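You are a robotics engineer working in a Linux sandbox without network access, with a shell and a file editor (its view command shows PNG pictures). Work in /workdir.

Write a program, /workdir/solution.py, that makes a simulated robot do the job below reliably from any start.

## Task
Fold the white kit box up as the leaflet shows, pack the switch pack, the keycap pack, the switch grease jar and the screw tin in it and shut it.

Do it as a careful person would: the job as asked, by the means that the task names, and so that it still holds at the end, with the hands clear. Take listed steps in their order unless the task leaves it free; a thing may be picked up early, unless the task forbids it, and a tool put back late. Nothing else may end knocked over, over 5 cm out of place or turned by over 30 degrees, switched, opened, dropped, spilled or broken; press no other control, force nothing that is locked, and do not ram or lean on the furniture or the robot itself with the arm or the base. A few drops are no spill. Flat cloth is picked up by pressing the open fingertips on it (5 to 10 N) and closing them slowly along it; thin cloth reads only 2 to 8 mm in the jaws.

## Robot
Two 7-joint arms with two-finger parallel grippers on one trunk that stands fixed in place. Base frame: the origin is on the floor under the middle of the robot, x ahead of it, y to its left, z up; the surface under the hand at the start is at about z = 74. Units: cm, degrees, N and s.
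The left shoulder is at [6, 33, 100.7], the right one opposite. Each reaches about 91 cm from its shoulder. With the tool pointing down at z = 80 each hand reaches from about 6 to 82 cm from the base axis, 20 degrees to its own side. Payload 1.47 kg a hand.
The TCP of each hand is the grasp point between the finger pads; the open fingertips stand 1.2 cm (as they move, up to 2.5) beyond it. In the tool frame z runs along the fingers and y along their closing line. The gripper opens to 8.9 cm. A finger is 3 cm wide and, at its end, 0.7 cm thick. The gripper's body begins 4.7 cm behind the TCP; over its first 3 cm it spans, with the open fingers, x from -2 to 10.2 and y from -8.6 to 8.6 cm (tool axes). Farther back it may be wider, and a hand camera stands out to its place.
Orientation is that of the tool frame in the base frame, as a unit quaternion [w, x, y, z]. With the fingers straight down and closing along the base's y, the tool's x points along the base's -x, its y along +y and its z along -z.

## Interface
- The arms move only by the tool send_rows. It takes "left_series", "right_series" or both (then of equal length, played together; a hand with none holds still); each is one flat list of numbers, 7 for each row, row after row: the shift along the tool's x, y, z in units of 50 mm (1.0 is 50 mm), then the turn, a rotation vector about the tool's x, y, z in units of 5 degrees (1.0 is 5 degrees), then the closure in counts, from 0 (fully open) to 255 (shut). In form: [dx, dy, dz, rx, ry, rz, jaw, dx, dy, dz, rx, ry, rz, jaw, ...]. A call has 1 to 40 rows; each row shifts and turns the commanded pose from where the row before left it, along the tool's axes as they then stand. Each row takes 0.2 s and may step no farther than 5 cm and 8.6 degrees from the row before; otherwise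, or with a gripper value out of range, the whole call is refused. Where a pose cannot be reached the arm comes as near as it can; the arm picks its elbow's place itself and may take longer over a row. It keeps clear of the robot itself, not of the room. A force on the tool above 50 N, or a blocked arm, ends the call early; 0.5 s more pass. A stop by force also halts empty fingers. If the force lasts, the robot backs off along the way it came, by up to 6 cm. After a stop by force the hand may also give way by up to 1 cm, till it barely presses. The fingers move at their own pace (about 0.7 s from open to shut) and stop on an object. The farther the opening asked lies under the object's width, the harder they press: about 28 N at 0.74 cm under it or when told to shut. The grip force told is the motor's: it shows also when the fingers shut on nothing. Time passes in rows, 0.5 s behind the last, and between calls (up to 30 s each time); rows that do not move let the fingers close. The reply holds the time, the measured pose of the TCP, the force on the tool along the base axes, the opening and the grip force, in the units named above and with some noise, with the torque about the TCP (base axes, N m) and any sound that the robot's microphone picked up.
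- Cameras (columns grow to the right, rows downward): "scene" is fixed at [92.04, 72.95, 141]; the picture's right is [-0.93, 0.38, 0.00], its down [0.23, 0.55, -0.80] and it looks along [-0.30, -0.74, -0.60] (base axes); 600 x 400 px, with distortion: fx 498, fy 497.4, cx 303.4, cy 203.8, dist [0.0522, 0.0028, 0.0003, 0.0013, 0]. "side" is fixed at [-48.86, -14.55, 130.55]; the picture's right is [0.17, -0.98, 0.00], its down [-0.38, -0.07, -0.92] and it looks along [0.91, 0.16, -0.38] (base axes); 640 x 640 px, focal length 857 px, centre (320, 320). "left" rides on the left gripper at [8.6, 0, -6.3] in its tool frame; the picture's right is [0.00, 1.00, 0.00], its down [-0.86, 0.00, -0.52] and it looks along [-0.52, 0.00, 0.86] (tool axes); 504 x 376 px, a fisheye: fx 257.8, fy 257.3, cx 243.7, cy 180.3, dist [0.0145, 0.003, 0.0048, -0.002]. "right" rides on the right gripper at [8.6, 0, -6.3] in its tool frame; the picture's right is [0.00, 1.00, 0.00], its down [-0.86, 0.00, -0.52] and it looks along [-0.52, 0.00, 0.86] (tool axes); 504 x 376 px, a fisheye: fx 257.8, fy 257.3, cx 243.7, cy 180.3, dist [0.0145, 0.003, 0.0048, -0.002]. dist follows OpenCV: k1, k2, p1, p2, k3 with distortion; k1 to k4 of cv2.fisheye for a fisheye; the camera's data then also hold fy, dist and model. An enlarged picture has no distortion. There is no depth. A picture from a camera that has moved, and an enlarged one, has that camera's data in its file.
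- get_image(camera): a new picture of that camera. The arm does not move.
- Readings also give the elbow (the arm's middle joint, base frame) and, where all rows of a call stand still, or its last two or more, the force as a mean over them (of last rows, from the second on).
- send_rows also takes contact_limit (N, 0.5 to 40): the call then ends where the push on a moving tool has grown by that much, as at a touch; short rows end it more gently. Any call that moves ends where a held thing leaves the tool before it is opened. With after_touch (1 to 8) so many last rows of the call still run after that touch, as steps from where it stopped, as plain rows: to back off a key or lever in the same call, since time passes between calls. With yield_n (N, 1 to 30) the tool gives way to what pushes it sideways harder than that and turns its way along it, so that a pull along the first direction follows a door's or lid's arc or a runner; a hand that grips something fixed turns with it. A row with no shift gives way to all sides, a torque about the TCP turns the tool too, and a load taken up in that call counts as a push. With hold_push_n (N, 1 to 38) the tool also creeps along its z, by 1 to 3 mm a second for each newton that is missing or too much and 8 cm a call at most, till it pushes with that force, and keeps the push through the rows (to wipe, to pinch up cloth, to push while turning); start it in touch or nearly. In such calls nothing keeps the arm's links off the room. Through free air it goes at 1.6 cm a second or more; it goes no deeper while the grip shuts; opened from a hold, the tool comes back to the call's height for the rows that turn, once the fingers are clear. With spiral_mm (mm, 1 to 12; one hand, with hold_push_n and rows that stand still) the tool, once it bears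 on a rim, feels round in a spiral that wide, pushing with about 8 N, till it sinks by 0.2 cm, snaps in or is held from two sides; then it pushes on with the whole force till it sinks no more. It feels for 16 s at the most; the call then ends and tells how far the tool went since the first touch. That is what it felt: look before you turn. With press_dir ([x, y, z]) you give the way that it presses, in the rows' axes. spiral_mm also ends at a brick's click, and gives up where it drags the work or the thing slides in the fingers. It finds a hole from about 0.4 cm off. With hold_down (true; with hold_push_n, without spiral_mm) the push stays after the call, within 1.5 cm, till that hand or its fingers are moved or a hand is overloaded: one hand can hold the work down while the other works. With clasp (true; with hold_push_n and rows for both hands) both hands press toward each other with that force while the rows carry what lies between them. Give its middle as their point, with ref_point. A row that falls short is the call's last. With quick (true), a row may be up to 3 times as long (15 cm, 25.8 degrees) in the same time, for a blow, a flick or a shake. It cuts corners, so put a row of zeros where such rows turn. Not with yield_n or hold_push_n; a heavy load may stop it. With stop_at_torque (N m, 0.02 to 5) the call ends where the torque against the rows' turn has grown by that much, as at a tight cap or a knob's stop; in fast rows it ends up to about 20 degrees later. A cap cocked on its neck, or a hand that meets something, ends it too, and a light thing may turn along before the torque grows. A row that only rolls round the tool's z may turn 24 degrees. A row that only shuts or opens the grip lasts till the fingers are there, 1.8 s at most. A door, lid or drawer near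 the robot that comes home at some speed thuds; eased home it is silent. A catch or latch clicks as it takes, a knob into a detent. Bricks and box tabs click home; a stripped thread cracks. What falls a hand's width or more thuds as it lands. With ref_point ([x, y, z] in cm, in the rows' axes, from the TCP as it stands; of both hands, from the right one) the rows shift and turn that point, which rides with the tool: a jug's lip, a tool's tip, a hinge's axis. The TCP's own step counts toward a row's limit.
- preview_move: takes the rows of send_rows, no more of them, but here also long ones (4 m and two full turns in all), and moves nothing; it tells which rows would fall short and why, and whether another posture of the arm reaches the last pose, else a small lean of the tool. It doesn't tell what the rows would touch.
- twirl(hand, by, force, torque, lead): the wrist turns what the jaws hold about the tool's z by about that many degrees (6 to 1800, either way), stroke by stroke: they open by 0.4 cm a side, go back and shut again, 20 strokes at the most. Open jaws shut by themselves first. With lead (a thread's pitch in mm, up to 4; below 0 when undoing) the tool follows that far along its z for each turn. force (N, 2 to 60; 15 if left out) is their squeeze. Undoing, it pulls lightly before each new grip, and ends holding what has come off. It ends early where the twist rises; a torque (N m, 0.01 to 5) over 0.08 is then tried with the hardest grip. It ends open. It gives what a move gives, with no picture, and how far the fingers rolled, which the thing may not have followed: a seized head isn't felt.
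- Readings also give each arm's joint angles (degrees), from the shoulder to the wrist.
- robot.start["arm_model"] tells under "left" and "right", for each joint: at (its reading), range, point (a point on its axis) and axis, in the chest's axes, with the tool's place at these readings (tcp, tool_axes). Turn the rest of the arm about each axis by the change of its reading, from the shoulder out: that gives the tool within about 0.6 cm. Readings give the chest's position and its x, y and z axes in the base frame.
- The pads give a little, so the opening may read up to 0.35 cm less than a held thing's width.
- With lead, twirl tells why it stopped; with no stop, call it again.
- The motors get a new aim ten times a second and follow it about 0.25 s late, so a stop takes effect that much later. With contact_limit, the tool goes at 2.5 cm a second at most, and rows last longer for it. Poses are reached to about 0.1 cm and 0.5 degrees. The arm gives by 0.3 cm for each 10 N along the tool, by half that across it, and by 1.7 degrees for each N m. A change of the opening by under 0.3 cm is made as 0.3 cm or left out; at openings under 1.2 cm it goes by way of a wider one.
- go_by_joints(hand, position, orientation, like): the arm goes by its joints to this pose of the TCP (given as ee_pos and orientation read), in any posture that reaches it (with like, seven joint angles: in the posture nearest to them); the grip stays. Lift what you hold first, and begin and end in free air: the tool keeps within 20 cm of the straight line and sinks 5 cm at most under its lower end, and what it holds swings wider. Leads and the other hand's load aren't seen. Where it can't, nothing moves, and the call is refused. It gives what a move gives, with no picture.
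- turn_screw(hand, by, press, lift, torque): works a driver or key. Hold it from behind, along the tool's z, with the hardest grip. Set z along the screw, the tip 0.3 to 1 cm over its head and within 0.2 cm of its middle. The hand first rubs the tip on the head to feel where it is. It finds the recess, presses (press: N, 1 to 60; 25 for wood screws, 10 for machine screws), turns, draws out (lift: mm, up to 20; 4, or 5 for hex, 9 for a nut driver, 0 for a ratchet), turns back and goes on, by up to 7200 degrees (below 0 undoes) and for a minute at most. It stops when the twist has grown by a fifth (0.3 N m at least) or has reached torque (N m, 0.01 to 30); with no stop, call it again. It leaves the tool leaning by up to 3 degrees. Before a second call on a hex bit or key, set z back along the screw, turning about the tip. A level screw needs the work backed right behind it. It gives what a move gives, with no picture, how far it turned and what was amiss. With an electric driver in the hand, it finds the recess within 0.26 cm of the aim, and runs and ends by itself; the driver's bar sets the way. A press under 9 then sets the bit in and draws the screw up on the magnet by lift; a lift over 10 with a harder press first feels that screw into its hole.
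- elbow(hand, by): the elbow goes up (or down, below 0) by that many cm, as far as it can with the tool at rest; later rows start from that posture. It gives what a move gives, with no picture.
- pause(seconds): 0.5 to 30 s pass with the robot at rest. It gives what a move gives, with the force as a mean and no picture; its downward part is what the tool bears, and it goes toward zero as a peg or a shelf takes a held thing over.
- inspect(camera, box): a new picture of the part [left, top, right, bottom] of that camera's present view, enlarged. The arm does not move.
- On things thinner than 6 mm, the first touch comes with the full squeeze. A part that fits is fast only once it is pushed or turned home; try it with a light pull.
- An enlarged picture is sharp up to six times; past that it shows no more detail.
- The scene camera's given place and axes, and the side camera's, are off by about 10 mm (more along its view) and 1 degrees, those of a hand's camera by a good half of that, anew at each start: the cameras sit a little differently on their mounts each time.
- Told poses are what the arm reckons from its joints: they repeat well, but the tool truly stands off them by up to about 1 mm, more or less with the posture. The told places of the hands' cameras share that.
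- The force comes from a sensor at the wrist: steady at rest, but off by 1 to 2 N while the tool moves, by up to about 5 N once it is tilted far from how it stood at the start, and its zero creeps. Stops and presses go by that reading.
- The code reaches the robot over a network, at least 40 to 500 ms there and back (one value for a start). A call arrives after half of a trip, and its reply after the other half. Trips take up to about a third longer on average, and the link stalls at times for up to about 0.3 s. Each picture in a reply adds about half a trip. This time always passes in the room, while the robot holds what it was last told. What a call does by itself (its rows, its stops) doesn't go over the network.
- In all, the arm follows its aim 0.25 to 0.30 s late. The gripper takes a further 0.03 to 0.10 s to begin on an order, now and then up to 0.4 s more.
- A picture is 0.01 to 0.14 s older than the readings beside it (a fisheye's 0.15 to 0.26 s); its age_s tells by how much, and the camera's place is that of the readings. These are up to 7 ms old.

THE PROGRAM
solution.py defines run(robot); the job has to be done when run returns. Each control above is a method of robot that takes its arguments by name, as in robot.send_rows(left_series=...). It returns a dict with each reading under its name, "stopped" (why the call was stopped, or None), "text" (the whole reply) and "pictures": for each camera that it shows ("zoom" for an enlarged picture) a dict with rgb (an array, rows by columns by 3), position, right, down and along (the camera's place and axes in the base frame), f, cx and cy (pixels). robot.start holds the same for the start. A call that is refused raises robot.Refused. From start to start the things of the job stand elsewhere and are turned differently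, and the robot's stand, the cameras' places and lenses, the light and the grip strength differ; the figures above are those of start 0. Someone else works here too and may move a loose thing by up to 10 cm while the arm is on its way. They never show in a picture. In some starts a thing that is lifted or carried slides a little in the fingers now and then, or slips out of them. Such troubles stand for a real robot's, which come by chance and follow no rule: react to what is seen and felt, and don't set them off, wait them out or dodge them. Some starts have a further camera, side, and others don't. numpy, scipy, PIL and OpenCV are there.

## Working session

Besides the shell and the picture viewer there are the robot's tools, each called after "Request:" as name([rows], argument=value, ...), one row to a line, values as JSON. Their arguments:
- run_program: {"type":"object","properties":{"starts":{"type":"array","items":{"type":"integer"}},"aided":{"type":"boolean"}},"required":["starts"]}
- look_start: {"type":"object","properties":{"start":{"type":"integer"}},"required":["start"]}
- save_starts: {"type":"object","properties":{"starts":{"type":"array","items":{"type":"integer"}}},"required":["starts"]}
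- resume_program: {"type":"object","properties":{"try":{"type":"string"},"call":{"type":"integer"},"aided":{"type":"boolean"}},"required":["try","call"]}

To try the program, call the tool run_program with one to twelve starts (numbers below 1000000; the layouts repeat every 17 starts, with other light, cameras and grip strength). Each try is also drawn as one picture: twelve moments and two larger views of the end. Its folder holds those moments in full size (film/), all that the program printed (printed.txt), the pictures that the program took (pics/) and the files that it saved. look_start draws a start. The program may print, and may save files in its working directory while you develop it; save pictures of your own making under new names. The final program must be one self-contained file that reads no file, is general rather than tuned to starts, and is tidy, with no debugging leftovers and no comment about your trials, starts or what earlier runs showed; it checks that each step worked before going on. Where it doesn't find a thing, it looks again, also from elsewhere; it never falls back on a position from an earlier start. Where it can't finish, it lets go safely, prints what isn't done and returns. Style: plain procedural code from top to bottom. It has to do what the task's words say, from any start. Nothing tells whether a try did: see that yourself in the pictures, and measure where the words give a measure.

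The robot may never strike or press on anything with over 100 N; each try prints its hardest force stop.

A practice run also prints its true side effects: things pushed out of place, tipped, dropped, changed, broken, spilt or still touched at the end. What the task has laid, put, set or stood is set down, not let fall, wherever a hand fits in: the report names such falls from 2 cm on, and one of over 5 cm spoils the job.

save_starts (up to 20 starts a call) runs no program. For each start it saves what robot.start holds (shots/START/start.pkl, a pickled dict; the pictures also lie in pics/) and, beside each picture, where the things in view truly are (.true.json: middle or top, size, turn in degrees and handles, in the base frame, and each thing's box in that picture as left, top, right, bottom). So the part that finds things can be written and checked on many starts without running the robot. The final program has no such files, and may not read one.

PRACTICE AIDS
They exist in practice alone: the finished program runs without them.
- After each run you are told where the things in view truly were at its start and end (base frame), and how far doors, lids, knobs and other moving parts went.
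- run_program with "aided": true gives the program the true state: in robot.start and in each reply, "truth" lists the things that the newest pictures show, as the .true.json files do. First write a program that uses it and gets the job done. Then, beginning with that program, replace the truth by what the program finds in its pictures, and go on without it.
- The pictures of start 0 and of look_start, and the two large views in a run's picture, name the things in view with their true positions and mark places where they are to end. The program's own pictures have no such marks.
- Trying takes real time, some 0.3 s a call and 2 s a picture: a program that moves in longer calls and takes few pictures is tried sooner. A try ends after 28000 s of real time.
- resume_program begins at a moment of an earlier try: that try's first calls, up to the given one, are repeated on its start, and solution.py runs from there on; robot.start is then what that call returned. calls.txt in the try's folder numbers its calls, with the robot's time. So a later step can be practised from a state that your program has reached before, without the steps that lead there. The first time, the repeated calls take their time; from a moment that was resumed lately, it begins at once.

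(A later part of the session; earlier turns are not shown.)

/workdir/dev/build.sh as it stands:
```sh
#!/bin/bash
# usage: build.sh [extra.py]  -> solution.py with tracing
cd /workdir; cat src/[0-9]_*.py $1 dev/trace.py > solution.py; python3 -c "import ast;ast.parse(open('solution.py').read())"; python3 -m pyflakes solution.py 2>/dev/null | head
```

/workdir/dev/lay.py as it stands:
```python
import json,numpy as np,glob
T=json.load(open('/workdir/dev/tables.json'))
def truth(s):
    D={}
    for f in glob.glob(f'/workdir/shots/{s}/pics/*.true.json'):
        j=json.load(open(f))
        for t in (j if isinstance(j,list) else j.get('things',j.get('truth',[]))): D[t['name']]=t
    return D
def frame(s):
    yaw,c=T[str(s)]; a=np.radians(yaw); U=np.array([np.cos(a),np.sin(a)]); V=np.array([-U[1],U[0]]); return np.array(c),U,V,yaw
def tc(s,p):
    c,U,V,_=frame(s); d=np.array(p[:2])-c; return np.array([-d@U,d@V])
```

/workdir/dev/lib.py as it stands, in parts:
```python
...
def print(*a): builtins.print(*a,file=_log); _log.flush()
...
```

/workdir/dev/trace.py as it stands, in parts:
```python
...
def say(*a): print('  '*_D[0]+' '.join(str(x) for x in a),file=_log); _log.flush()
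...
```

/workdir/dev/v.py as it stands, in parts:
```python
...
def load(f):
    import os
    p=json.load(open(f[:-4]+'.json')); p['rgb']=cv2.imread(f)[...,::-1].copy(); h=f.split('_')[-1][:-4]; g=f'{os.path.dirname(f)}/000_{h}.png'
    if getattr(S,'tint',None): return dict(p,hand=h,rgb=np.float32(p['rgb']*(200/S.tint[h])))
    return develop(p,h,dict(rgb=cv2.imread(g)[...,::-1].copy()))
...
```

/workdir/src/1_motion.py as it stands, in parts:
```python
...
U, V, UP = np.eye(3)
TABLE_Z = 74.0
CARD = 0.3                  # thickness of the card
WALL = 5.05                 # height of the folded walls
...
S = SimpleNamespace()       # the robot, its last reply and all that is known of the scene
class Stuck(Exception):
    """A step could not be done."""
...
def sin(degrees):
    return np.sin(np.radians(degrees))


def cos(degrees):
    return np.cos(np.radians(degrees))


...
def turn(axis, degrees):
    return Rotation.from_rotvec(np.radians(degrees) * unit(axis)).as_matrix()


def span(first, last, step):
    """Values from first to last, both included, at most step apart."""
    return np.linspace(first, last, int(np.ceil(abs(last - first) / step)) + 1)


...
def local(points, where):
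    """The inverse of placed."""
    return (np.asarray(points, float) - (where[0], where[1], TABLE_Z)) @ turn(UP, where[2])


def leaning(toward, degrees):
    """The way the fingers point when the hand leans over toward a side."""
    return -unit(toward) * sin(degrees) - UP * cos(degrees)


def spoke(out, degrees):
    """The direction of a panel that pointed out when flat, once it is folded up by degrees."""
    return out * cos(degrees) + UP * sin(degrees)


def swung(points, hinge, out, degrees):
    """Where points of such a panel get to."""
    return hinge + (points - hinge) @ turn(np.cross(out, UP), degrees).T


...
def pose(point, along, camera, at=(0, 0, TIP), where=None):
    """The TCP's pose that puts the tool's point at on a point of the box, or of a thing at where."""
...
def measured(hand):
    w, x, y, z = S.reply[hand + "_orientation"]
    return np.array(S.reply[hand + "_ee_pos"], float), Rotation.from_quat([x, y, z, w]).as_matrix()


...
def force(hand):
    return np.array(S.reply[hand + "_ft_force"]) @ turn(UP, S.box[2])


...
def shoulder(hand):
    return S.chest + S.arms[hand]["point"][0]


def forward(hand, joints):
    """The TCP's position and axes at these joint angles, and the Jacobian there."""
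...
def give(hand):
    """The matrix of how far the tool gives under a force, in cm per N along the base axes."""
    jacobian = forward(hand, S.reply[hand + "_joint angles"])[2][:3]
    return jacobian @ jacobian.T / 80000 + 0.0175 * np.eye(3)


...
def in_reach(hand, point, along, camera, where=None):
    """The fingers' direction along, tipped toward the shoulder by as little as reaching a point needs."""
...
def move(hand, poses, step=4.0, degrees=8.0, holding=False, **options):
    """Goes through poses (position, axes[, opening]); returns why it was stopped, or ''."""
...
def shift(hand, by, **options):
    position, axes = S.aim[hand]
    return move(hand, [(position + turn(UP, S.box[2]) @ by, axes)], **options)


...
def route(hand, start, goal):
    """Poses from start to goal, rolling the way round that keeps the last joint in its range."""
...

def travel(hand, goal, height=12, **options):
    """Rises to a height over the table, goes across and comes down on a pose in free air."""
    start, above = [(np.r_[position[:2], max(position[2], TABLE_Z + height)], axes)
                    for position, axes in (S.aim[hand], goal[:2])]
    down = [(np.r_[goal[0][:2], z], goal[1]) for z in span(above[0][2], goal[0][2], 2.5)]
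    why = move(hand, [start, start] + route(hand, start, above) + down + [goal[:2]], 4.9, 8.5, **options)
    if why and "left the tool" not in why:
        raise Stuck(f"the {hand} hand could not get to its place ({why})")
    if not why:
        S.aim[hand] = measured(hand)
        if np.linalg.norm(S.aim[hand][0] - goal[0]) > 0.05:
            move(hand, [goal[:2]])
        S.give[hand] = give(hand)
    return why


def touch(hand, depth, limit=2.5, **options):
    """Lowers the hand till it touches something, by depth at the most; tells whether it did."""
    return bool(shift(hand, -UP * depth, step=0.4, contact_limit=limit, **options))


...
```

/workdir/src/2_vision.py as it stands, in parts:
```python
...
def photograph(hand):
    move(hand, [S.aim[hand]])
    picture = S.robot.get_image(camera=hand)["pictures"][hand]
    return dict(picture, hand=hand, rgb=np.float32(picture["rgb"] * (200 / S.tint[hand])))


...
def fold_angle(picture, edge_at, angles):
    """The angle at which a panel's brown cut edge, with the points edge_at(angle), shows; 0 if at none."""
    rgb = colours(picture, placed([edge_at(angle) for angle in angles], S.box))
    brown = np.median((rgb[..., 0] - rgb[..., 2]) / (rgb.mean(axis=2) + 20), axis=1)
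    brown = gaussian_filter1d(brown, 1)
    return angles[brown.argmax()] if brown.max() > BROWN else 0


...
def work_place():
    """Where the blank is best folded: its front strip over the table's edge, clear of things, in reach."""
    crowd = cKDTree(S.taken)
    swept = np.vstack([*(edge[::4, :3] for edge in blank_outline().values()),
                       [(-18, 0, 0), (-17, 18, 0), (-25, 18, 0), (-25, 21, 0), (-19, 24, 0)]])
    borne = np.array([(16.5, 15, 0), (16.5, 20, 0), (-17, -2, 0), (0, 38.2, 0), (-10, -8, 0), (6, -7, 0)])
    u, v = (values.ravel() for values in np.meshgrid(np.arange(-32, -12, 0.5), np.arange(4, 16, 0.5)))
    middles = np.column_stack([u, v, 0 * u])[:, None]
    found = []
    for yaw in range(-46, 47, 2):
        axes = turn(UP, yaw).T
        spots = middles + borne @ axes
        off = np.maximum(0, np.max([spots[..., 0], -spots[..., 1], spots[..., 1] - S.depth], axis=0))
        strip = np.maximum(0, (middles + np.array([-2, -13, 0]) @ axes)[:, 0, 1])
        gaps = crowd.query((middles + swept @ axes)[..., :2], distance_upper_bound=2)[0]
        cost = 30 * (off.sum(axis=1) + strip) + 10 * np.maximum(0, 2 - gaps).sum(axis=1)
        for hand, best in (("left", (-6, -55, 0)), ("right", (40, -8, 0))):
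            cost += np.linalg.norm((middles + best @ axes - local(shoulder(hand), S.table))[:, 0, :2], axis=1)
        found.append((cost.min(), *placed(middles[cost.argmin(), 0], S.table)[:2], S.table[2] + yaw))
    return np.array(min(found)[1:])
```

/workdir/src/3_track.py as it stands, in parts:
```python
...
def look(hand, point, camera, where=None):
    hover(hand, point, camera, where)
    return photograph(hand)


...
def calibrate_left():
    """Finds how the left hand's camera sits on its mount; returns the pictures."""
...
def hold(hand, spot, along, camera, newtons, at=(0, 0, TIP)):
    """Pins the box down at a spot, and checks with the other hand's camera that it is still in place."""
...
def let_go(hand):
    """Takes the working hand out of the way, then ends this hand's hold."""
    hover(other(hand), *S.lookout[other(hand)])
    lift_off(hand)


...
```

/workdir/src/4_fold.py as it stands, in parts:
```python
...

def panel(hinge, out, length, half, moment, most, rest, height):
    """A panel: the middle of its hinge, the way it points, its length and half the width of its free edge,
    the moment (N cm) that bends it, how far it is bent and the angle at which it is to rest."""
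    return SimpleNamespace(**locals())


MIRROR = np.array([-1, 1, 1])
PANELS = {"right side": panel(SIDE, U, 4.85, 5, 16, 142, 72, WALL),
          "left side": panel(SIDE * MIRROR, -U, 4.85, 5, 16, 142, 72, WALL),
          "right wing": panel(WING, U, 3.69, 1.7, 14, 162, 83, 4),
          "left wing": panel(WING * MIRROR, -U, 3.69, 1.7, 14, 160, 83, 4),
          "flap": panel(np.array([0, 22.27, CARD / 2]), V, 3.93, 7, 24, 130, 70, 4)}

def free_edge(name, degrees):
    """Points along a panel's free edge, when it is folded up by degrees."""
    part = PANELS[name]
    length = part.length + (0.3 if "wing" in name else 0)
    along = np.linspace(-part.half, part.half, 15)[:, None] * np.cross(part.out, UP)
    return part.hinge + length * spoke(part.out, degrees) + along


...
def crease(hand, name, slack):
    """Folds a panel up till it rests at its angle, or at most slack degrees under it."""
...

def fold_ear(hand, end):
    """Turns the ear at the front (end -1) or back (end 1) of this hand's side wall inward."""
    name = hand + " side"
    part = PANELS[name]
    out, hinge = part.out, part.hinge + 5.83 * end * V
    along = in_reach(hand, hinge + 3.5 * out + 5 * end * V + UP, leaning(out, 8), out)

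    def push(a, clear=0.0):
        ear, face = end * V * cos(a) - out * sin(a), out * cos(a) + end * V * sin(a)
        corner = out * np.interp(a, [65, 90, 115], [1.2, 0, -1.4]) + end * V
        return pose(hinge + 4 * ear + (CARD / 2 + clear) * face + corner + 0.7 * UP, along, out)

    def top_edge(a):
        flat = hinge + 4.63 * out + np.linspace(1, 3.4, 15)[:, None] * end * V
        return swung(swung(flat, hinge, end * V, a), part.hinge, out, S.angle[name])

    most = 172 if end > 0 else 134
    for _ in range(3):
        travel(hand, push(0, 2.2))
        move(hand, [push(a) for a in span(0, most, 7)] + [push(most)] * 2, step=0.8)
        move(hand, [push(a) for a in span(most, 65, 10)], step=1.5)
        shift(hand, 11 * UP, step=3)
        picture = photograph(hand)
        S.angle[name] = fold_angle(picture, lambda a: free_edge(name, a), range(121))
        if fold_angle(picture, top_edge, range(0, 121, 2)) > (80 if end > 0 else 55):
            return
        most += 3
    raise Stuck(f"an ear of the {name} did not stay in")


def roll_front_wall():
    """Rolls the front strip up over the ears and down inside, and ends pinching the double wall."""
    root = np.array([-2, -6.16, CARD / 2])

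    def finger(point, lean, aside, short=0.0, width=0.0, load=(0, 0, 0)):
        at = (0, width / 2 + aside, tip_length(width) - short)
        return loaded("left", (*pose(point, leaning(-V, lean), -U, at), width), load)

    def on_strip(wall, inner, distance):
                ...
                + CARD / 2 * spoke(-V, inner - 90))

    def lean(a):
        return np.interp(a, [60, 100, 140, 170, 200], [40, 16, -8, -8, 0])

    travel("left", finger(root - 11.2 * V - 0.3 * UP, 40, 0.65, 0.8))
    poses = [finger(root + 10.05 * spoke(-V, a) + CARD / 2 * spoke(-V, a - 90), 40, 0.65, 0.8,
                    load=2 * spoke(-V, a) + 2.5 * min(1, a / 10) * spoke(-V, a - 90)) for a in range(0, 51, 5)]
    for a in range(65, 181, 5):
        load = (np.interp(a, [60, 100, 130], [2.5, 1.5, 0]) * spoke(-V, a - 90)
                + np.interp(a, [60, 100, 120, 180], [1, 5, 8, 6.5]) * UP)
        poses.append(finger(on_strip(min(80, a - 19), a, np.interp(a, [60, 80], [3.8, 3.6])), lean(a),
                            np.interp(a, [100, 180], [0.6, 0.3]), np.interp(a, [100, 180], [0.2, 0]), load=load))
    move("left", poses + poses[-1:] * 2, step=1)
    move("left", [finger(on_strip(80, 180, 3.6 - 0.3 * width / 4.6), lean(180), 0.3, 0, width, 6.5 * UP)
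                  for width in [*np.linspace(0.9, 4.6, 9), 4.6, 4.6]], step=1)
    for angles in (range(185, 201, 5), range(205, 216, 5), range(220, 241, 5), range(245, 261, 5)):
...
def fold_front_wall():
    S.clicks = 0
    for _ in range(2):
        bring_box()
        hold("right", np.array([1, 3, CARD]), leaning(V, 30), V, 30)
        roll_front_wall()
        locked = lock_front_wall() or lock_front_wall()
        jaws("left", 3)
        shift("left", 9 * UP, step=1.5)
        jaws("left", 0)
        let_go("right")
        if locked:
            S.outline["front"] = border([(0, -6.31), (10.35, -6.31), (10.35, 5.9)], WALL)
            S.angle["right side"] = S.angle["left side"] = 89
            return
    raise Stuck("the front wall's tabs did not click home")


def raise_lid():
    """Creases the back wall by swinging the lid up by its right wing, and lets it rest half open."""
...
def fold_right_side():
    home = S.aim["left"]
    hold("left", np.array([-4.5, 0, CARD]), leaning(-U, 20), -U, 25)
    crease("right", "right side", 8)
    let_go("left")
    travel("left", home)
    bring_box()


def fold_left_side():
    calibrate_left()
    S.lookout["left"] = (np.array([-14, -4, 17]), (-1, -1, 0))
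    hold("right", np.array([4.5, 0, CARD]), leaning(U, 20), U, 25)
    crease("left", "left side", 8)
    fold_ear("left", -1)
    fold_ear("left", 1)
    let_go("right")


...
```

Request:
run_program(starts=[7,4], aided=true)

```text
start 7: the program ran to its end; ended at 35 s after 30 calls; force stops 0; side effects: none; picture: runs/054_start7/film.png
truly, at the start (base frame, cm): white kit box middle [44.2, -10.4, 74.1], turned -136.0 degrees; switch pack middle [61.3, 1.4, 74.9], turned -37.0 degrees; white kit box inside top [44.3, -10.5, 74.3], turned -136.0 degrees; keycap pack middle [64.4, 8.9, 74.8], turned 129.0 degrees; switch grease jar middle [72.3, 13.4, 75.0], turned -65.0 degrees; screw tin middle [78.7, 18.2, 74.8], turned -49.0 degrees; white kit box right back ear middle [41.2, -25.3, 74.1], turned to 0.0 degrees (shut 90.0, open 0.0); white kit box back wall middle [50.2, -16.5, 74.1], turned to -0.0 degrees (shut 90.0, open 0.0); white kit box right side middle [35.2, -19.2, 74.1], turned to 0.0 degrees (shut 90.0, open 0.0); white kit box right lid wing middle [47.8, -30.5, 74.1], turned to 0.0 degrees (shut 90.0, open 0.0); white kit box lid middle [55.8, -22.3, 74.1], turned to -0.0 degrees (shut 90.0, open 0.0); white kit box front wall middle [38.2, -4.3, 74.1], turned to -0.0 degrees (shut 90.0, open 0.0); white kit box right front ear middle [29.1, -12.9, 74.1], turned to -0.0 degrees (shut 90.0, open 0.0); white kit box wall top middle [36.3, -2.3, 74.1], turned to -0.0 degrees (shut 90.0, open 0.0); white kit box left back ear middle [59.1, -7.7, 74.1], turned to 0.0 degrees (shut 90.0, open 0.0); white kit box left side middle [53.2, -1.6, 74.1], turned to 0.0 degrees (shut 90.0, open 0.0)
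truly, at the end (base frame, cm): white kit box middle [44.2, -10.4, 74.1], turned -136.0 degrees; switch pack middle [61.3, 1.4, 74.9], turned -37.0 degrees; white kit box inside top [44.3, -10.5, 74.3], turned -136.0 degrees; keycap pack middle [64.4, 8.9, 74.8], turned 129.0 degrees; switch grease jar middle [72.3, 13.4, 75.0], turned -65.0 degrees; screw tin middle [78.7, 18.2, 74.8], turned -49.0 degrees; white kit box front wall middle [38.2, -4.3, 74.1], turned to -0.0 degrees (shut 90.0, open 0.0); white kit box right side middle [35.2, -19.2, 74.1], turned to 0.0 degrees (shut 90.0, open 0.0); white kit box back wall middle [50.2, -16.5, 74.1], turned to -0.0 degrees (shut 90.0, open 0.0); white kit box wall top middle [36.3, -2.3, 74.1], turned to -0.0 degrees (shut 90.0, open 0.0); white kit box right front ear middle [29.1, -12.9, 74.1], turned to -0.0 degrees (shut 90.0, open 0.0); white kit box right back ear middle [41.2, -25.3, 74.1], turned to 0.0 degrees (shut 90.0, open 0.0); white kit box inner wall middle [34.4, -0.4, 74.1], turned to -0.0 degrees (shut 90.0, open 0.0); white kit box left side middle [53.2, -1.6, 74.1], turned to 0.0 degrees (shut 90.0, open 0.0); white kit box lid middle [55.8, -22.3, 74.1], turned to -0.0 degrees (shut 90.0, open 0.0); white kit box left front ear middle [47.0, 4.6, 74.1], turned to -0.0 degrees (shut 90.0, open 0.0)
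truly, parts that move: white kit box right back ear turns from 90 (shut) to 0 (open) degrees: 0 at the start, 0 to 0 on the way, 0 at the end; white kit box back wall turns from 90 (shut) to 0 (open) degrees: -0 at the start, -0 to -0 on the way, -0 at the end; white kit box right side turns from 90 (shut) to 0 (open) degrees: 0 at the start, 0 to 0 on the way, 0 at the end; white kit box right lid wing turns from 90 (shut) to 0 (open) degrees: 0 at the start, 0 to 0 on the way, 0 at the end; white kit box lid turns from 90 (shut) to 0 (open) degrees: -0 at the start, -0 to -0 on the way, -0 at the end; white kit box front wall turns from 90 (shut) to 0 (open) degrees: -0 at the start, -0 to -0 on the way, -0 at the end; white kit box right front ear turns from 90 (shut) to 0 (open) degrees: -0 at the start, -0 to -0 on the way, -0 at the end; white kit box wall top turns from 90 (shut) to 0 (open) degrees: -0 at the start, -0 to -0 on the way, -0 at the end

start 4: the program ran to its end; ended at 38 s after 30 calls; force stops 0; side effects: none; picture: runs/054_start4/film.png
truly, at the start (base frame, cm): white kit box middle [44.7, -11.1, 74.1], turned -138.0 degrees; switch pack middle [62.7, 4.8, 74.9], turned -118.0 degrees; white kit box inside top [44.8, -11.2, 74.3], turned -138.0 degrees; keycap pack middle [63.4, 23.6, 74.8], turned 49.0 degrees; switch grease jar middle [59.2, 13.8, 75.0], turned 123.0 degrees; screw tin middle [69.0, 16.3, 74.8], turned -104.0 degrees; white kit box back wall middle [50.4, -17.5, 74.1], turned to -0.0 degrees (shut 90.0, open 0.0); white kit box right back ear middle [41.0, -25.8, 74.1], turned to 0.0 degrees (shut 90.0, open 0.0); white kit box lid middle [55.8, -23.4, 74.1], turned to -0.0 degrees (shut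 90.0, open 0.0); white kit box right side middle [35.3, -19.5, 74.1], turned to 0.0 degrees (shut 90.0, open 0.0); white kit box right lid wing middle [47.5, -31.3, 74.1], turned to 0.0 degrees (shut 90.0, open 0.0); white kit box front wall middle [38.9, -4.7, 74.1], turned to -0.0 degrees (shut 90.0, open 0.0); white kit box lid flap middle [60.9, -29.1, 74.1], turned to 0.0 degrees (shut 90.0, open 0.0); white kit box left back ear middle [59.7, -9.0, 74.1], turned to 0.0 degrees (shut 90.0, open 0.0); white kit box right front ear middle [29.5, -13.0, 74.1], turned to -0.0 degrees (shut 90.0, open 0.0); white kit box left lid wing middle [64.5, -16.0, 74.1], turned to 0.0 degrees (shut 90.0, open 0.0)
truly, at the end (base frame, cm): white kit box middle [44.7, -11.1, 74.1], turned -138.0 degrees; switch pack middle [62.7, 4.8, 74.9], turned -118.0 degrees; white kit box inside top [44.8, -11.2, 74.3], turned -138.0 degrees; keycap pack middle [63.4, 23.6, 74.8], turned 49.0 degrees; switch grease jar middle [59.2, 13.8, 75.0], turned 123.0 degrees; screw tin middle [69.0, 16.3, 74.8], turned -104.0 degrees; white kit box front wall middle [38.9, -4.7, 74.1], turned to -0.0 degrees (shut 90.0, open 0.0); white kit box wall top middle [37.1, -2.7, 74.1], turned to -0.0 degrees (shut 90.0, open 0.0); white kit box right front ear middle [29.5, -13.0, 74.1], turned to -0.0 degrees (shut 90.0, open 0.0); white kit box inner wall middle [35.3, -0.7, 74.1], turned to -0.0 degrees (shut 90.0, open 0.0); white kit box right side middle [35.3, -19.5, 74.1], turned to 0.0 degrees (shut 90.0, open 0.0); white kit box back wall middle [50.4, -17.5, 74.1], turned to -0.0 degrees (shut 90.0, open 0.0); white kit box right back ear middle [41.0, -25.8, 74.1], turned to 0.0 degrees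 (shut 90.0, open 0.0); white kit box left front ear middle [48.1, 3.8, 74.1], turned to -0.0 degrees (shut 90.0, open 0.0); white kit box left side middle [54.0, -2.7, 74.1], turned to 0.0 degrees (shut 90.0, open 0.0); white kit box left back ear middle [59.7, -9.0, 74.1], turned to 0.0 degrees (shut 90.0, open 0.0)
truly, parts that move: white kit box back wall turns from 90 (shut) to 0 (open) degrees: -0 at the start, -0 to -0 on the way, -0 at the end; white kit box right back ear turns from 90 (shut) to 0 (open) degrees: 0 at the start, 0 to 0 on the way, 0 at the end; white kit box lid turns from 90 (shut) to 0 (open) degrees: -0 at the start, -0 to -0 on the way, -0 at the end; white kit box right side turns from 90 (shut) to 0 (open) degrees: 0 at the start, 0 to 0 on the way, 0 at the end; white kit box right lid wing turns from 90 (shut) to 0 (open) degrees: 0 at the start, 0 to 0 on the way, 0 at the end; white kit box front wall turns from 90 (shut) to 0 (open) degrees: -0 at the start, -0 to -0 on the way, -0 at the end; white kit box lid flap turns from 90 (shut) to 0 (open) degrees: 0 at the start, 0 to 0 on the way, 0 at the end; white kit box left back ear turns from 90 (shut) to 0 (open) degrees: 0 at the start, 0 to 0 on the way, 0 at the end
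```

```bash
cd /workdir; cat runs/054_start7/log.txt runs/054_start4/log.txt | cut -c1-330
```

```text
=== STEP 0 probe call 0 t 0.0
[44.2, -10.4, 74.1] [  39.     -9.14 -128.36]
stage 0 [38.4, 3.7, -1.6, 118.2, -0.1, 57.9, 133.5]
40 -17.3 (9, 21, "left hand would fall short: row 9, 11, 12, 13, 14, 15, 16, 17, 18, 19, 20, 21 (row 9: the arm would meet the robot's body; short by 1.1 cm and 3.0 degrees; another posture of the arm reaches the last pose)")
40 -14 (9, 21, 'every row is in reach')
30 -17.3 (7, 18, "left hand would fall short: row 14 (row 14: the arm would meet the robot's body; short by 0.6 cm and 0.0 degrees; another posture of the arm reaches the last pose)")
30 -14 (7, 18, 'every row is in reach')
20 -17.3 (7, 18, 'every row is in reach')
20 -14 (7, 18, 'every row is in reach')
10 -17.3 (7, 18, 'every row is in reach')
10 -14 (7, 18, 'every row is in reach')
0 -17.3 (7, 18, 'every row is in reach')
0 -14 (7, 18, 'every row is in reach')
stage 1 [38.3, 3.7, -1.7, 118.3, -0.1, 57.9, 133.4]
40 -17.3 (9, 21, "left hand would fall short: row 9, 11, 12, 13, 14, 15, 16, 17, 18, 19, 20, 21 (row 9: the arm would meet the robot's body; short by 1.1 cm and 3.0 degrees; another posture of the arm reaches the last pose)")
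40 -14 (9, 21, 'every row is in reach')
30 -17.3 (7, 18, "left hand would fall short: row 14 (row 14: the arm would meet the robot's body; short by 0.6 cm and 0.0 degrees; another posture of the arm reaches the last pose)")
30 -14 (7, 18, 'every row is in reach')
20 -17.3 (7, 18, 'every row is in reach')
20 -14 (7, 18, 'every row is in reach')
10 -17.3 (7, 18, 'every row is in reach')
10 -14 (7, 18, 'every row is in reach')
0 -17.3 (7, 18, 'every row is in reach')
0 -14 (7, 18, 'every row is in reach')
END {'calls': 10, 'pics': 0} t 33.0 real 58 
=== STEP 0 probe call 0 t 0.0
[44.7, -11.1, 74.1] [  34.61   -5.69 -135.  ]
stage 0 [-87.6, 5.7, 124.8, 126.2, -5.5, 57.2, 130.4]
40 -17.3 (9, 21, "left hand would fall short: row 11, 12, 13, 14, 15, 16, 17, 18, 19, 20, 21 (row 11: the arm would meet the robot's body; short by 0.9 cm and 0.0 degrees; no clear posture reaches the last pose from here; it does with the tool turned by [11.0, 11.0, 0.0] degrees about the base axes)")
40 -14 (9, 21, "left hand would fall short: row 9, 11, 12, 13, 14, 15, 16, 17, 18, 19, 20, 21 (row 9: the arm would meet the robot's body; short by 1.6 cm and 5.0 degrees; another posture of the arm reaches the last pose)")
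30 -17.3 (7, 18, "left hand would fall short: row 7, 13, 14, 15, 16, 17, 18 (row 7: the arm would meet the robot's body; short by 0.9 cm and 3.0 degrees; another posture of the arm reaches the last pose)")
30 -14 (7, 18, "left hand would fall short: row 12, 13, 14, 15, 16, 17, 18 (row 12: the arm would meet the robot's body; short by 0.6 cm and 0.0 degrees; another posture of the arm reaches the last pose)")
20 -17.3 (7, 18, 'every row is in reach')
20 -14 (7, 18, 'every row is in reach')
10 -17.3 (7, 18, 'every row is in reach')
10 -14 (7, 18, 'every row is in reach')
0 -17.3 (7, 18, 'every row is in reach')
0 -14 (7, 18, 'every row is in reach')
stage 1 [-87.6, 5.6, 124.7, 126.1, -5.4, 57.3, 130.3]
40 -17.3 (9, 21, "left hand would fall short: row 11, 12, 13, 14, 15, 16, 17, 18, 19, 20, 21 (row 11: the arm would meet the robot's body; short by 0.9 cm and 0.0 degrees; no clear posture reaches the last pose from here; it does with the tool turned by [11.0, 11.0, 0.0] degrees about the base axes)")
40 -14 (9, 21, "left hand would fall short: row 9, 11, 12, 13, 14, 15, 16, 17, 18, 19, 20, 21 (row 9: the arm would meet the robot's body; short by 1.6 cm and 5.0 degrees; another posture of the arm reaches the last pose)")
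30 -17.3 (7, 18, "left hand would fall short: row 7, 13, 14, 15, 16, 17, 18 (row 7: the arm would meet the robot's body; short by 0.9 cm and 3.0 degrees; another posture of the arm reaches the last pose)")
30 -14 (7, 18, "left hand would fall short: row 12, 13, 14, 15, 16, 17, 18 (row 12: the arm would meet the robot's body; short by 0.6 cm and 0.0 degrees; another posture of the arm reaches the last pose)")
20 -17.3 (7, 18, 'every row is in reach')
20 -14 (7, 18, 'every row is in reach')
10 -17.3 (7, 18, 'every row is in reach')
10 -14 (7, 18, 'every row is in reach')
0 -17.3 (7, 18, 'every row is in reach')
0 -14 (7, 18, 'every row is in reach')
END {'calls': 10, 'pics': 0} t 35.0 real 64 
```

```bash
cd /workdir; python3 - <<'P'
import re
def sub(f,a,b,n=1):
    s=open(f).read(); assert s.count(a)>=1,(f,a); open(f,'w').write(s.replace(a,b) if n==0 else s.replace(a,b,n))
f='src/4_fold.py'
sub(f,'def panel(hinge, out, length, half, moment, most, rest, height):','def panel(hinge, out, length, half, moment, most, rest):')
sub(f,'142, 72, WALL)','142, 72)',0); sub(f,'162, 83, 4)','162, 83)'); sub(f,'160, 83, 4)','160, 83)'); sub(f,'130, 70, 4)','130, 70)')
s=open(f).read(); a=s.index('def fold_ear('); b=s.index('def roll_front_wall')
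s=s[:a]+'''def fold_ear(hand, name, end, first=0, most=134, least=55):
    """Sweeps the ear at the front (end -1) or back (end 1) of a side wall inward, from first to most degrees."""
    part = PANELS[name]
    out, hinge = part.out, part.hinge + 5.83 * end * V
    camera = U if hand == "right" else -U
    along = in_reach(hand, hinge + 3.5 * out + 5 * end * V + UP, leaning(out, 0 if first else 8), camera)

    def push(a, clear=0.0):
        ear, face = end * V * cos(a) - out * sin(a), out * cos(a) + end * V * sin(a)
        corner = out * np.interp(a, [65, 90, 115], [1.2, 0, -1.4]) + end * V
        return pose(hinge + 4 * ear + (CARD / 2 + clear) * face + corner + (1.2 if first else 0.7) * UP, along, camera)

    def top_edge(a):
        flat = hinge + 4.63 * out + np.linspace(1, 3.4, 15)[:, None] * end * V
        return swung(swung(flat, hinge, end * V, a), part.hinge, out, S.angle[name])

    for _ in range(3):
        travel(hand, push(first, 2.2))
        move(hand, [push(a) for a in span(first, most, 7)] + [push(most)] * 2, step=0.8)
        move(hand, [push(a) for a in span(most, 65, 10)], step=1.5)
        shift(hand, 11 * UP, step=3)
        picture = photograph(hand)
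        S.angle[name] = fold_angle(picture, lambda a: free_edge(name, a), range(121)) or S.angle[name]
        if fold_angle(picture, top_edge, range(0, 121, 2)) > least:
            return
        most += 2
    raise Stuck(f"an ear of the {name} did not stay in")


'''+s[b:]
a=s.index('    def lean(a):'); b=s.index('    for a in range(65, 181, 5):')
s=s[:a]+'''    def lean(a):
        return np.interp(a, [100, 140, 170, 200], [17, -8, -8, 0])

    def at_edge(a, length, load=(0, 0, 0)):
        return finger(root + length * spoke(-V, a) + CARD / 2 * spoke(-V, a - 90), lean(a), 0.65, 0.8, load=load)

    travel("left", at_edge(0, 10.9))
    if not move("left", [at_edge(0, 9.3)], step=0.3, contact_limit=2):
        raise Stuck("the front strip's edge was not felt")
    length = 10.05 - (S.aim["left"][0] - at_edge(0, 10.05, force("left")[1] * V)[0]) @ turn(UP, S.box[2]) @ V
    poses = [at_edge(a, np.interp(a, [15, 50], [length, 10.05]),
                     np.interp(a, [15, 35], [4.5, 2]) * spoke(-V, a) + 2.5 * min(1, a / 10) * spoke(-V, a - 90))
             for a in (0, *range(0, 51, 5))]
'''+s[b:]
s=s.replace('''        hold("right", np.array([1, 3, CARD]), leaning(V, 30), V, 30)
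        roll_front_wall()''','''        hold("right", np.array([0, 4, CARD]), leaning(V, 30), V, 30)
        if not attempt:
            fold_ear("left", "right side", -1)
        roll_front_wall()''').replace('''    S.clicks = 0
    for _ in range(2):''','''    S.clicks = 0
    for attempt in range(2):''')
a=s.index('def fold_left_side'); 
s=s[:a]+'''def hold_base(hand):
    """Pins the base down on this hand's side of the box."""
    side = 1 if hand == "right" else -1
    hold(hand, np.array([4.5 * side, 0, CARD]), leaning((side, 0.4 * side, 0), 15), side * U, 25)


def fold_left_side():
    calibrate_left()
    S.lookout["left"] = (np.array([-14, -4, 17]), (-1, -1, 0))
    hold_base("right")
    crease("left", "left side", 8)
    fold_ear("left", "left side", -1)
    fold_ear("left", "left side", 1)
    let_go("right")


def fold_right_ear():
    hold_base("left")
    fold_ear("right", "right side", 1)
    let_go("left")


def press_left_ear():
    hold_base("right")
    fold_ear("left", "left side", 1, 60, 170, 80)
    let_go("right")


def fold_wings_and_flap():
    for name, spot, newtons, slack in (("right wing", (-3, 17.5), 28, 2), ("left wing", (5, 17.5), 28, 2),
                                       ("flap", (0, 15.5), 32, 6)):
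        hold("left", np.array([*spot, CARD]), leaning(-V, 35), -U, newtons)
        crease("right", name, slack)
        let_go("left")


def fold_back_wall():
    hold_base("left")
    fold_ear("right", "right side", 1, 60, 170, 80)
    raise_lid()
    let_go("left")
'''
s=s.replace('''    hold("left", np.array([-4.5, 0, CARD]), leaning(-U, 20), -U, 25)
    crease("right", "right side", 8)''','''    hold_base("left")
    crease("right", "right side", 8)''')
open(f,'w').write(s)

f='src/2_vision.py'
sub(f,'''        for hand, best in (("left", (-6, -55, 0)), ("right", (40, -8, 0))):
            cost += np.linalg.norm((middles + best @ axes - local(shoulder(hand), S.table))[:, 0, :2], axis=1)
''','''        for hand, best, wrist in (("left", (-6, -55, 0), (-2, -26, 0)), ("right", (42, -12, 0), (20, 0, 0))):
            ways = (middles + np.array([best, wrist]) @ axes - local(shoulder(hand), S.table))[..., :2]
            misfit, room = np.linalg.norm(ways, axis=2).T
            cost += misfit + 4 * np.maximum(0, 24 - room)
''')
f='src/1_motion.py'
s=open(f).read(); a=s.index('def travel('); b=s.index('def touch(')
s=s[:a]+'''def unfold_arm(hand, goal):
    """Goes by the joints to a pose high in free air, in the plain posture with the elbow up."""
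    x, y, _ = goal[0] - shoulder(hand)
    like = [-np.degrees(np.arctan2(y, x)), 10, 0, 120, 0, 55, 0]
    like[6] = np.degrees(np.arctan2(goal[1][1, 0], -goal[1][0, 0])) - like[0]
    quaternion = np.roll(Rotation.from_matrix(goal[1]).as_quat(), 1)
    try:
        S.reply = S.robot.go_by_joints(hand=hand, position=goal[0].tolist(), orientation=quaternion.tolist(),
                                       like=[float(angle) for angle in like])
    except S.robot.Refused:
        pass
    S.aim[hand] = measured(hand)


def travel(hand, goal, height=12, **options):
    """Rises to a height over the table, goes across and comes down on a pose in free air."""
    for again in (False, True):
        start, above = [(np.r_[position[:2], max(position[2], TABLE_Z + height)], axes)
                        for position, axes in (S.aim[hand], goal[:2])]
        down = [(np.r_[goal[0][:2], z], goal[1]) for z in span(above[0][2], goal[0][2], 2.5)]
        why = move(hand, [start, start] + route(hand, start, above) + down + [goal[:2]], 4.9, 8.5, **options)
        if "left the tool" in why:
            return why
        S.aim[hand] = measured(hand)
        miss = np.linalg.norm(S.aim[hand][0] - goal[0]) + 10 * np.linalg.norm(S.aim[hand][1] - goal[1])
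        if not why or miss < 0.5:
            if miss > 0.15:
                move(hand, [goal[:2]])
            S.give[hand] = give(hand)
            return ""
        if again or why != "out of reach":
            raise Stuck(f"the {hand} hand could not get to its place ({why})")
        high = (np.r_[S.aim[hand][0][:2], TABLE_Z + 24], S.aim[hand][1])
        move(hand, [high])
        unfold_arm(hand, high)


'''+s[b:]
open(f,'w').write(s)
P
cat > /tmp/wp.py <<'P'
exec(open('/workdir/dev/v.py').read())
import lay
d=pickle.load(open('runs/052_start1/state1.pkl','rb')); vars(S).update(d)
for s in range(17):
    c,Uu,Vv,yaw=lay.frame(s); S.table=np.r_[c,yaw]; S.depth=48
    pts=[(-l,28.8+k) for l in range(40,82) for k in range(0,15,3)]
    for n,t in lay.truth(s).items():
        if n in('switch pack','keycap pack','switch grease jar','screw tin'):
            q=lay.tc(s,t['centre']); r=3.8 if 'pack' in n else 2.3
            pts+=[(-q[0]+r*cos(a),q[1]+r*sin(a)) for a in range(0,360,30)]
    S.taken=np.array(pts); w=work_place()
    print(s,'L',local(shoulder('left'),w)[:2].round(),'R',local(shoulder('right'),w)[:2].round(),'in table',local(np.r_[w[:2],74],S.table)[:2],w[2]-yaw)
for h in ('left','right'):
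    for q in ([38.4,3.7,-1.6,118.2,-.1,57.9,133.5],[50,10,0,120,0,55,-40],[-20,10,0,120,0,55,40]):
        p,R,_=forward(h,q); x,y,_=p-shoulder(h); q1=-np.degrees(np.arctan2(y,x)); print(h,q,q1,np.degrees(np.arctan2(R[1,0],-R[0,0]))-q1,R[:,2])
P
python3 /tmp/wp.py
```

```text
0 L [-12. -53.] R [ 42. -13.] in table [-16.    9.5] 8.0
1 L [-10. -63.] R [ 42. -23.] in table [-16.    9.5] 8.0
2 L [ -2. -59.] R [ 45. -13.] in table [-16.5   9. ] 0.0
3 L [-19. -56.] R [ 35. -18.] in table [-19.  10.] 10.0
4 L [-11. -49.] R [ 43. -10.] in table [-19.5  10. ] 10.0
5 L [ -1. -63.] R [ 42. -13.] in table [-18.    7.5] -4.0
6 L [-17. -52.] R [ 38. -16.] in table [-22.5  10. ] 10.0
7 L [-12. -53.] R [ 41. -13.] in table [-18.5   9.5] 8.0
8 L [ -0. -64.] R [ 39. -11.] in table [-22.   9.] -8.0
9 L [ -2. -58.] R [ 45. -12.] in table [-16.5   9. ] 0.0
10 L [ -8. -58.] R [ 46. -20.] in table [-19.5  10. ] 10.0
11 L [-12. -47.] R [ 42. -10.] in table [-16.  10.] 10.0
12 L [ -5. -53.] R [43. -9.] in table [-16.    9.5] 2.0
13 L [-28. -52.] R [ 30. -22.] in table [-24.   9.] -28.0
14 L [-10. -58.] R [ 43. -18.] in table [-16.    9.5] 8.0
15 L [ -4. -58.] R [ 42. -12.] in table [-16.5   9. ] 0.0
16 L [-10. -49.] R [ 43. -10.] in table [-15.5  10. ] 10.0
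left [38.4, 3.7, -1.6, 118.2, -0.1, 57.9, 133.5] 36.75297989062351 46.607885487100106 [ 0.  0. -1.]
left [50, 10, 0, 120, 0, 55, -40] 49.99593165455506 -139.88412933948356 [-0.06  0.07 -1.  ]
left [-20, 10, 0, 120, 0, 55, 40] -20.006412809026223 139.9033155617912 [-0.08 -0.03 -1.  ]
right [38.4, 3.7, -1.6, 118.2, -0.1, 57.9, 133.5] -36.74226008259094 -46.608834710352106 [ 0. -0. -1.]
right [50, 10, 0, 120, 0, 55, -40] -49.99935279246115 139.89750823602134 [-0.06 -0.07 -1.  ]
right [-20, 10, 0, 120, 0, 55, 40] 20.000641053669796 -139.88711635439893 [-0.08  0.03 -1.  ]
```

```bash
cd /workdir; cat > dev/ed.py <<'P'
def sub(f,a,b,n=1):
    f='/workdir/src/'+[x for x in __import__('os').listdir('/workdir/src') if x.startswith(str(f))][0]
    s=open(f).read(); assert s.count(a)>=1,(f,a); open(f,'w').write(s.replace(a,b) if n==0 else s.replace(a,b,n))
def swap(f,a,b,new):
    f='/workdir/src/'+[x for x in __import__('os').listdir('/workdir/src') if x.startswith(str(f))][0]
    s=open(f).read(); i=s.index(a); j=s.index(b,i+1) if b else len(s); open(f,'w').write(s[:i]+new+s[j:])
P
python3 - <<'P'
exec(open('/workdir/dev/ed.py').read())
sub(4,'at_edge(0, 10.05, force("left")[1] * V)[0]','at_edge(0, 10.05)[0]')
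swap(1,'    x, y, _ = goal[0] - shoulder(hand)','    quaternion =','''    ahead, camera = (np.degrees(np.arctan2(y, x)) for x, y, _ in (goal[0] - shoulder(hand), goal[1][:, 0]))
    side = 1 if hand == "left" else -1
    like = [-side * ahead, 10, 0, 120, 0, 50, side * ((camera - ahead + 180) % 360 - 180)]
''')
P
cat > /tmp/d.py <<'P'

_fit=fit_box
def fit_box(pictures,hand=None):
    if S.clicks<2 or 'flap' in S.outline: return _fit(pictures,hand)
    b=S.box; r=_fit(pictures,hand); say('tray fit',r.round().tolist(),S.box-b); S.box=b; return r*0+20
def tour():
    for h,p,c in (('left',(-14,-4,17),(-1,-1,0)),('left',(-6,0,17),-V),('left',(-2,0,17),-U),('left',(-14,-4,17),(-1,-1,0)),('right',(17,0,17),U),('right',(6,0,20),U),('right',(20,19,17),(1,.5,0))): look(h,np.array(p),c)
STEPS=['set_out','fold_right_side','fold_left_side','fold_right_ear','fold_front_wall','press_left_ear','fold_wings_and_flap','fold_back_wall','tour','shut_lid','tour']
TRACE=dict(hold=0,crease=0,prise=0,overbend=0,fold_ear=0,roll_front_wall=2,lock_front_wall=2,raise_lid=2,bring_box=0,calibrate_left=0,discover_box=0,swing_lid_shut=2,unfold_arm=0)
P
dev/build.sh /tmp/d.py
```

```text
(no output)
```

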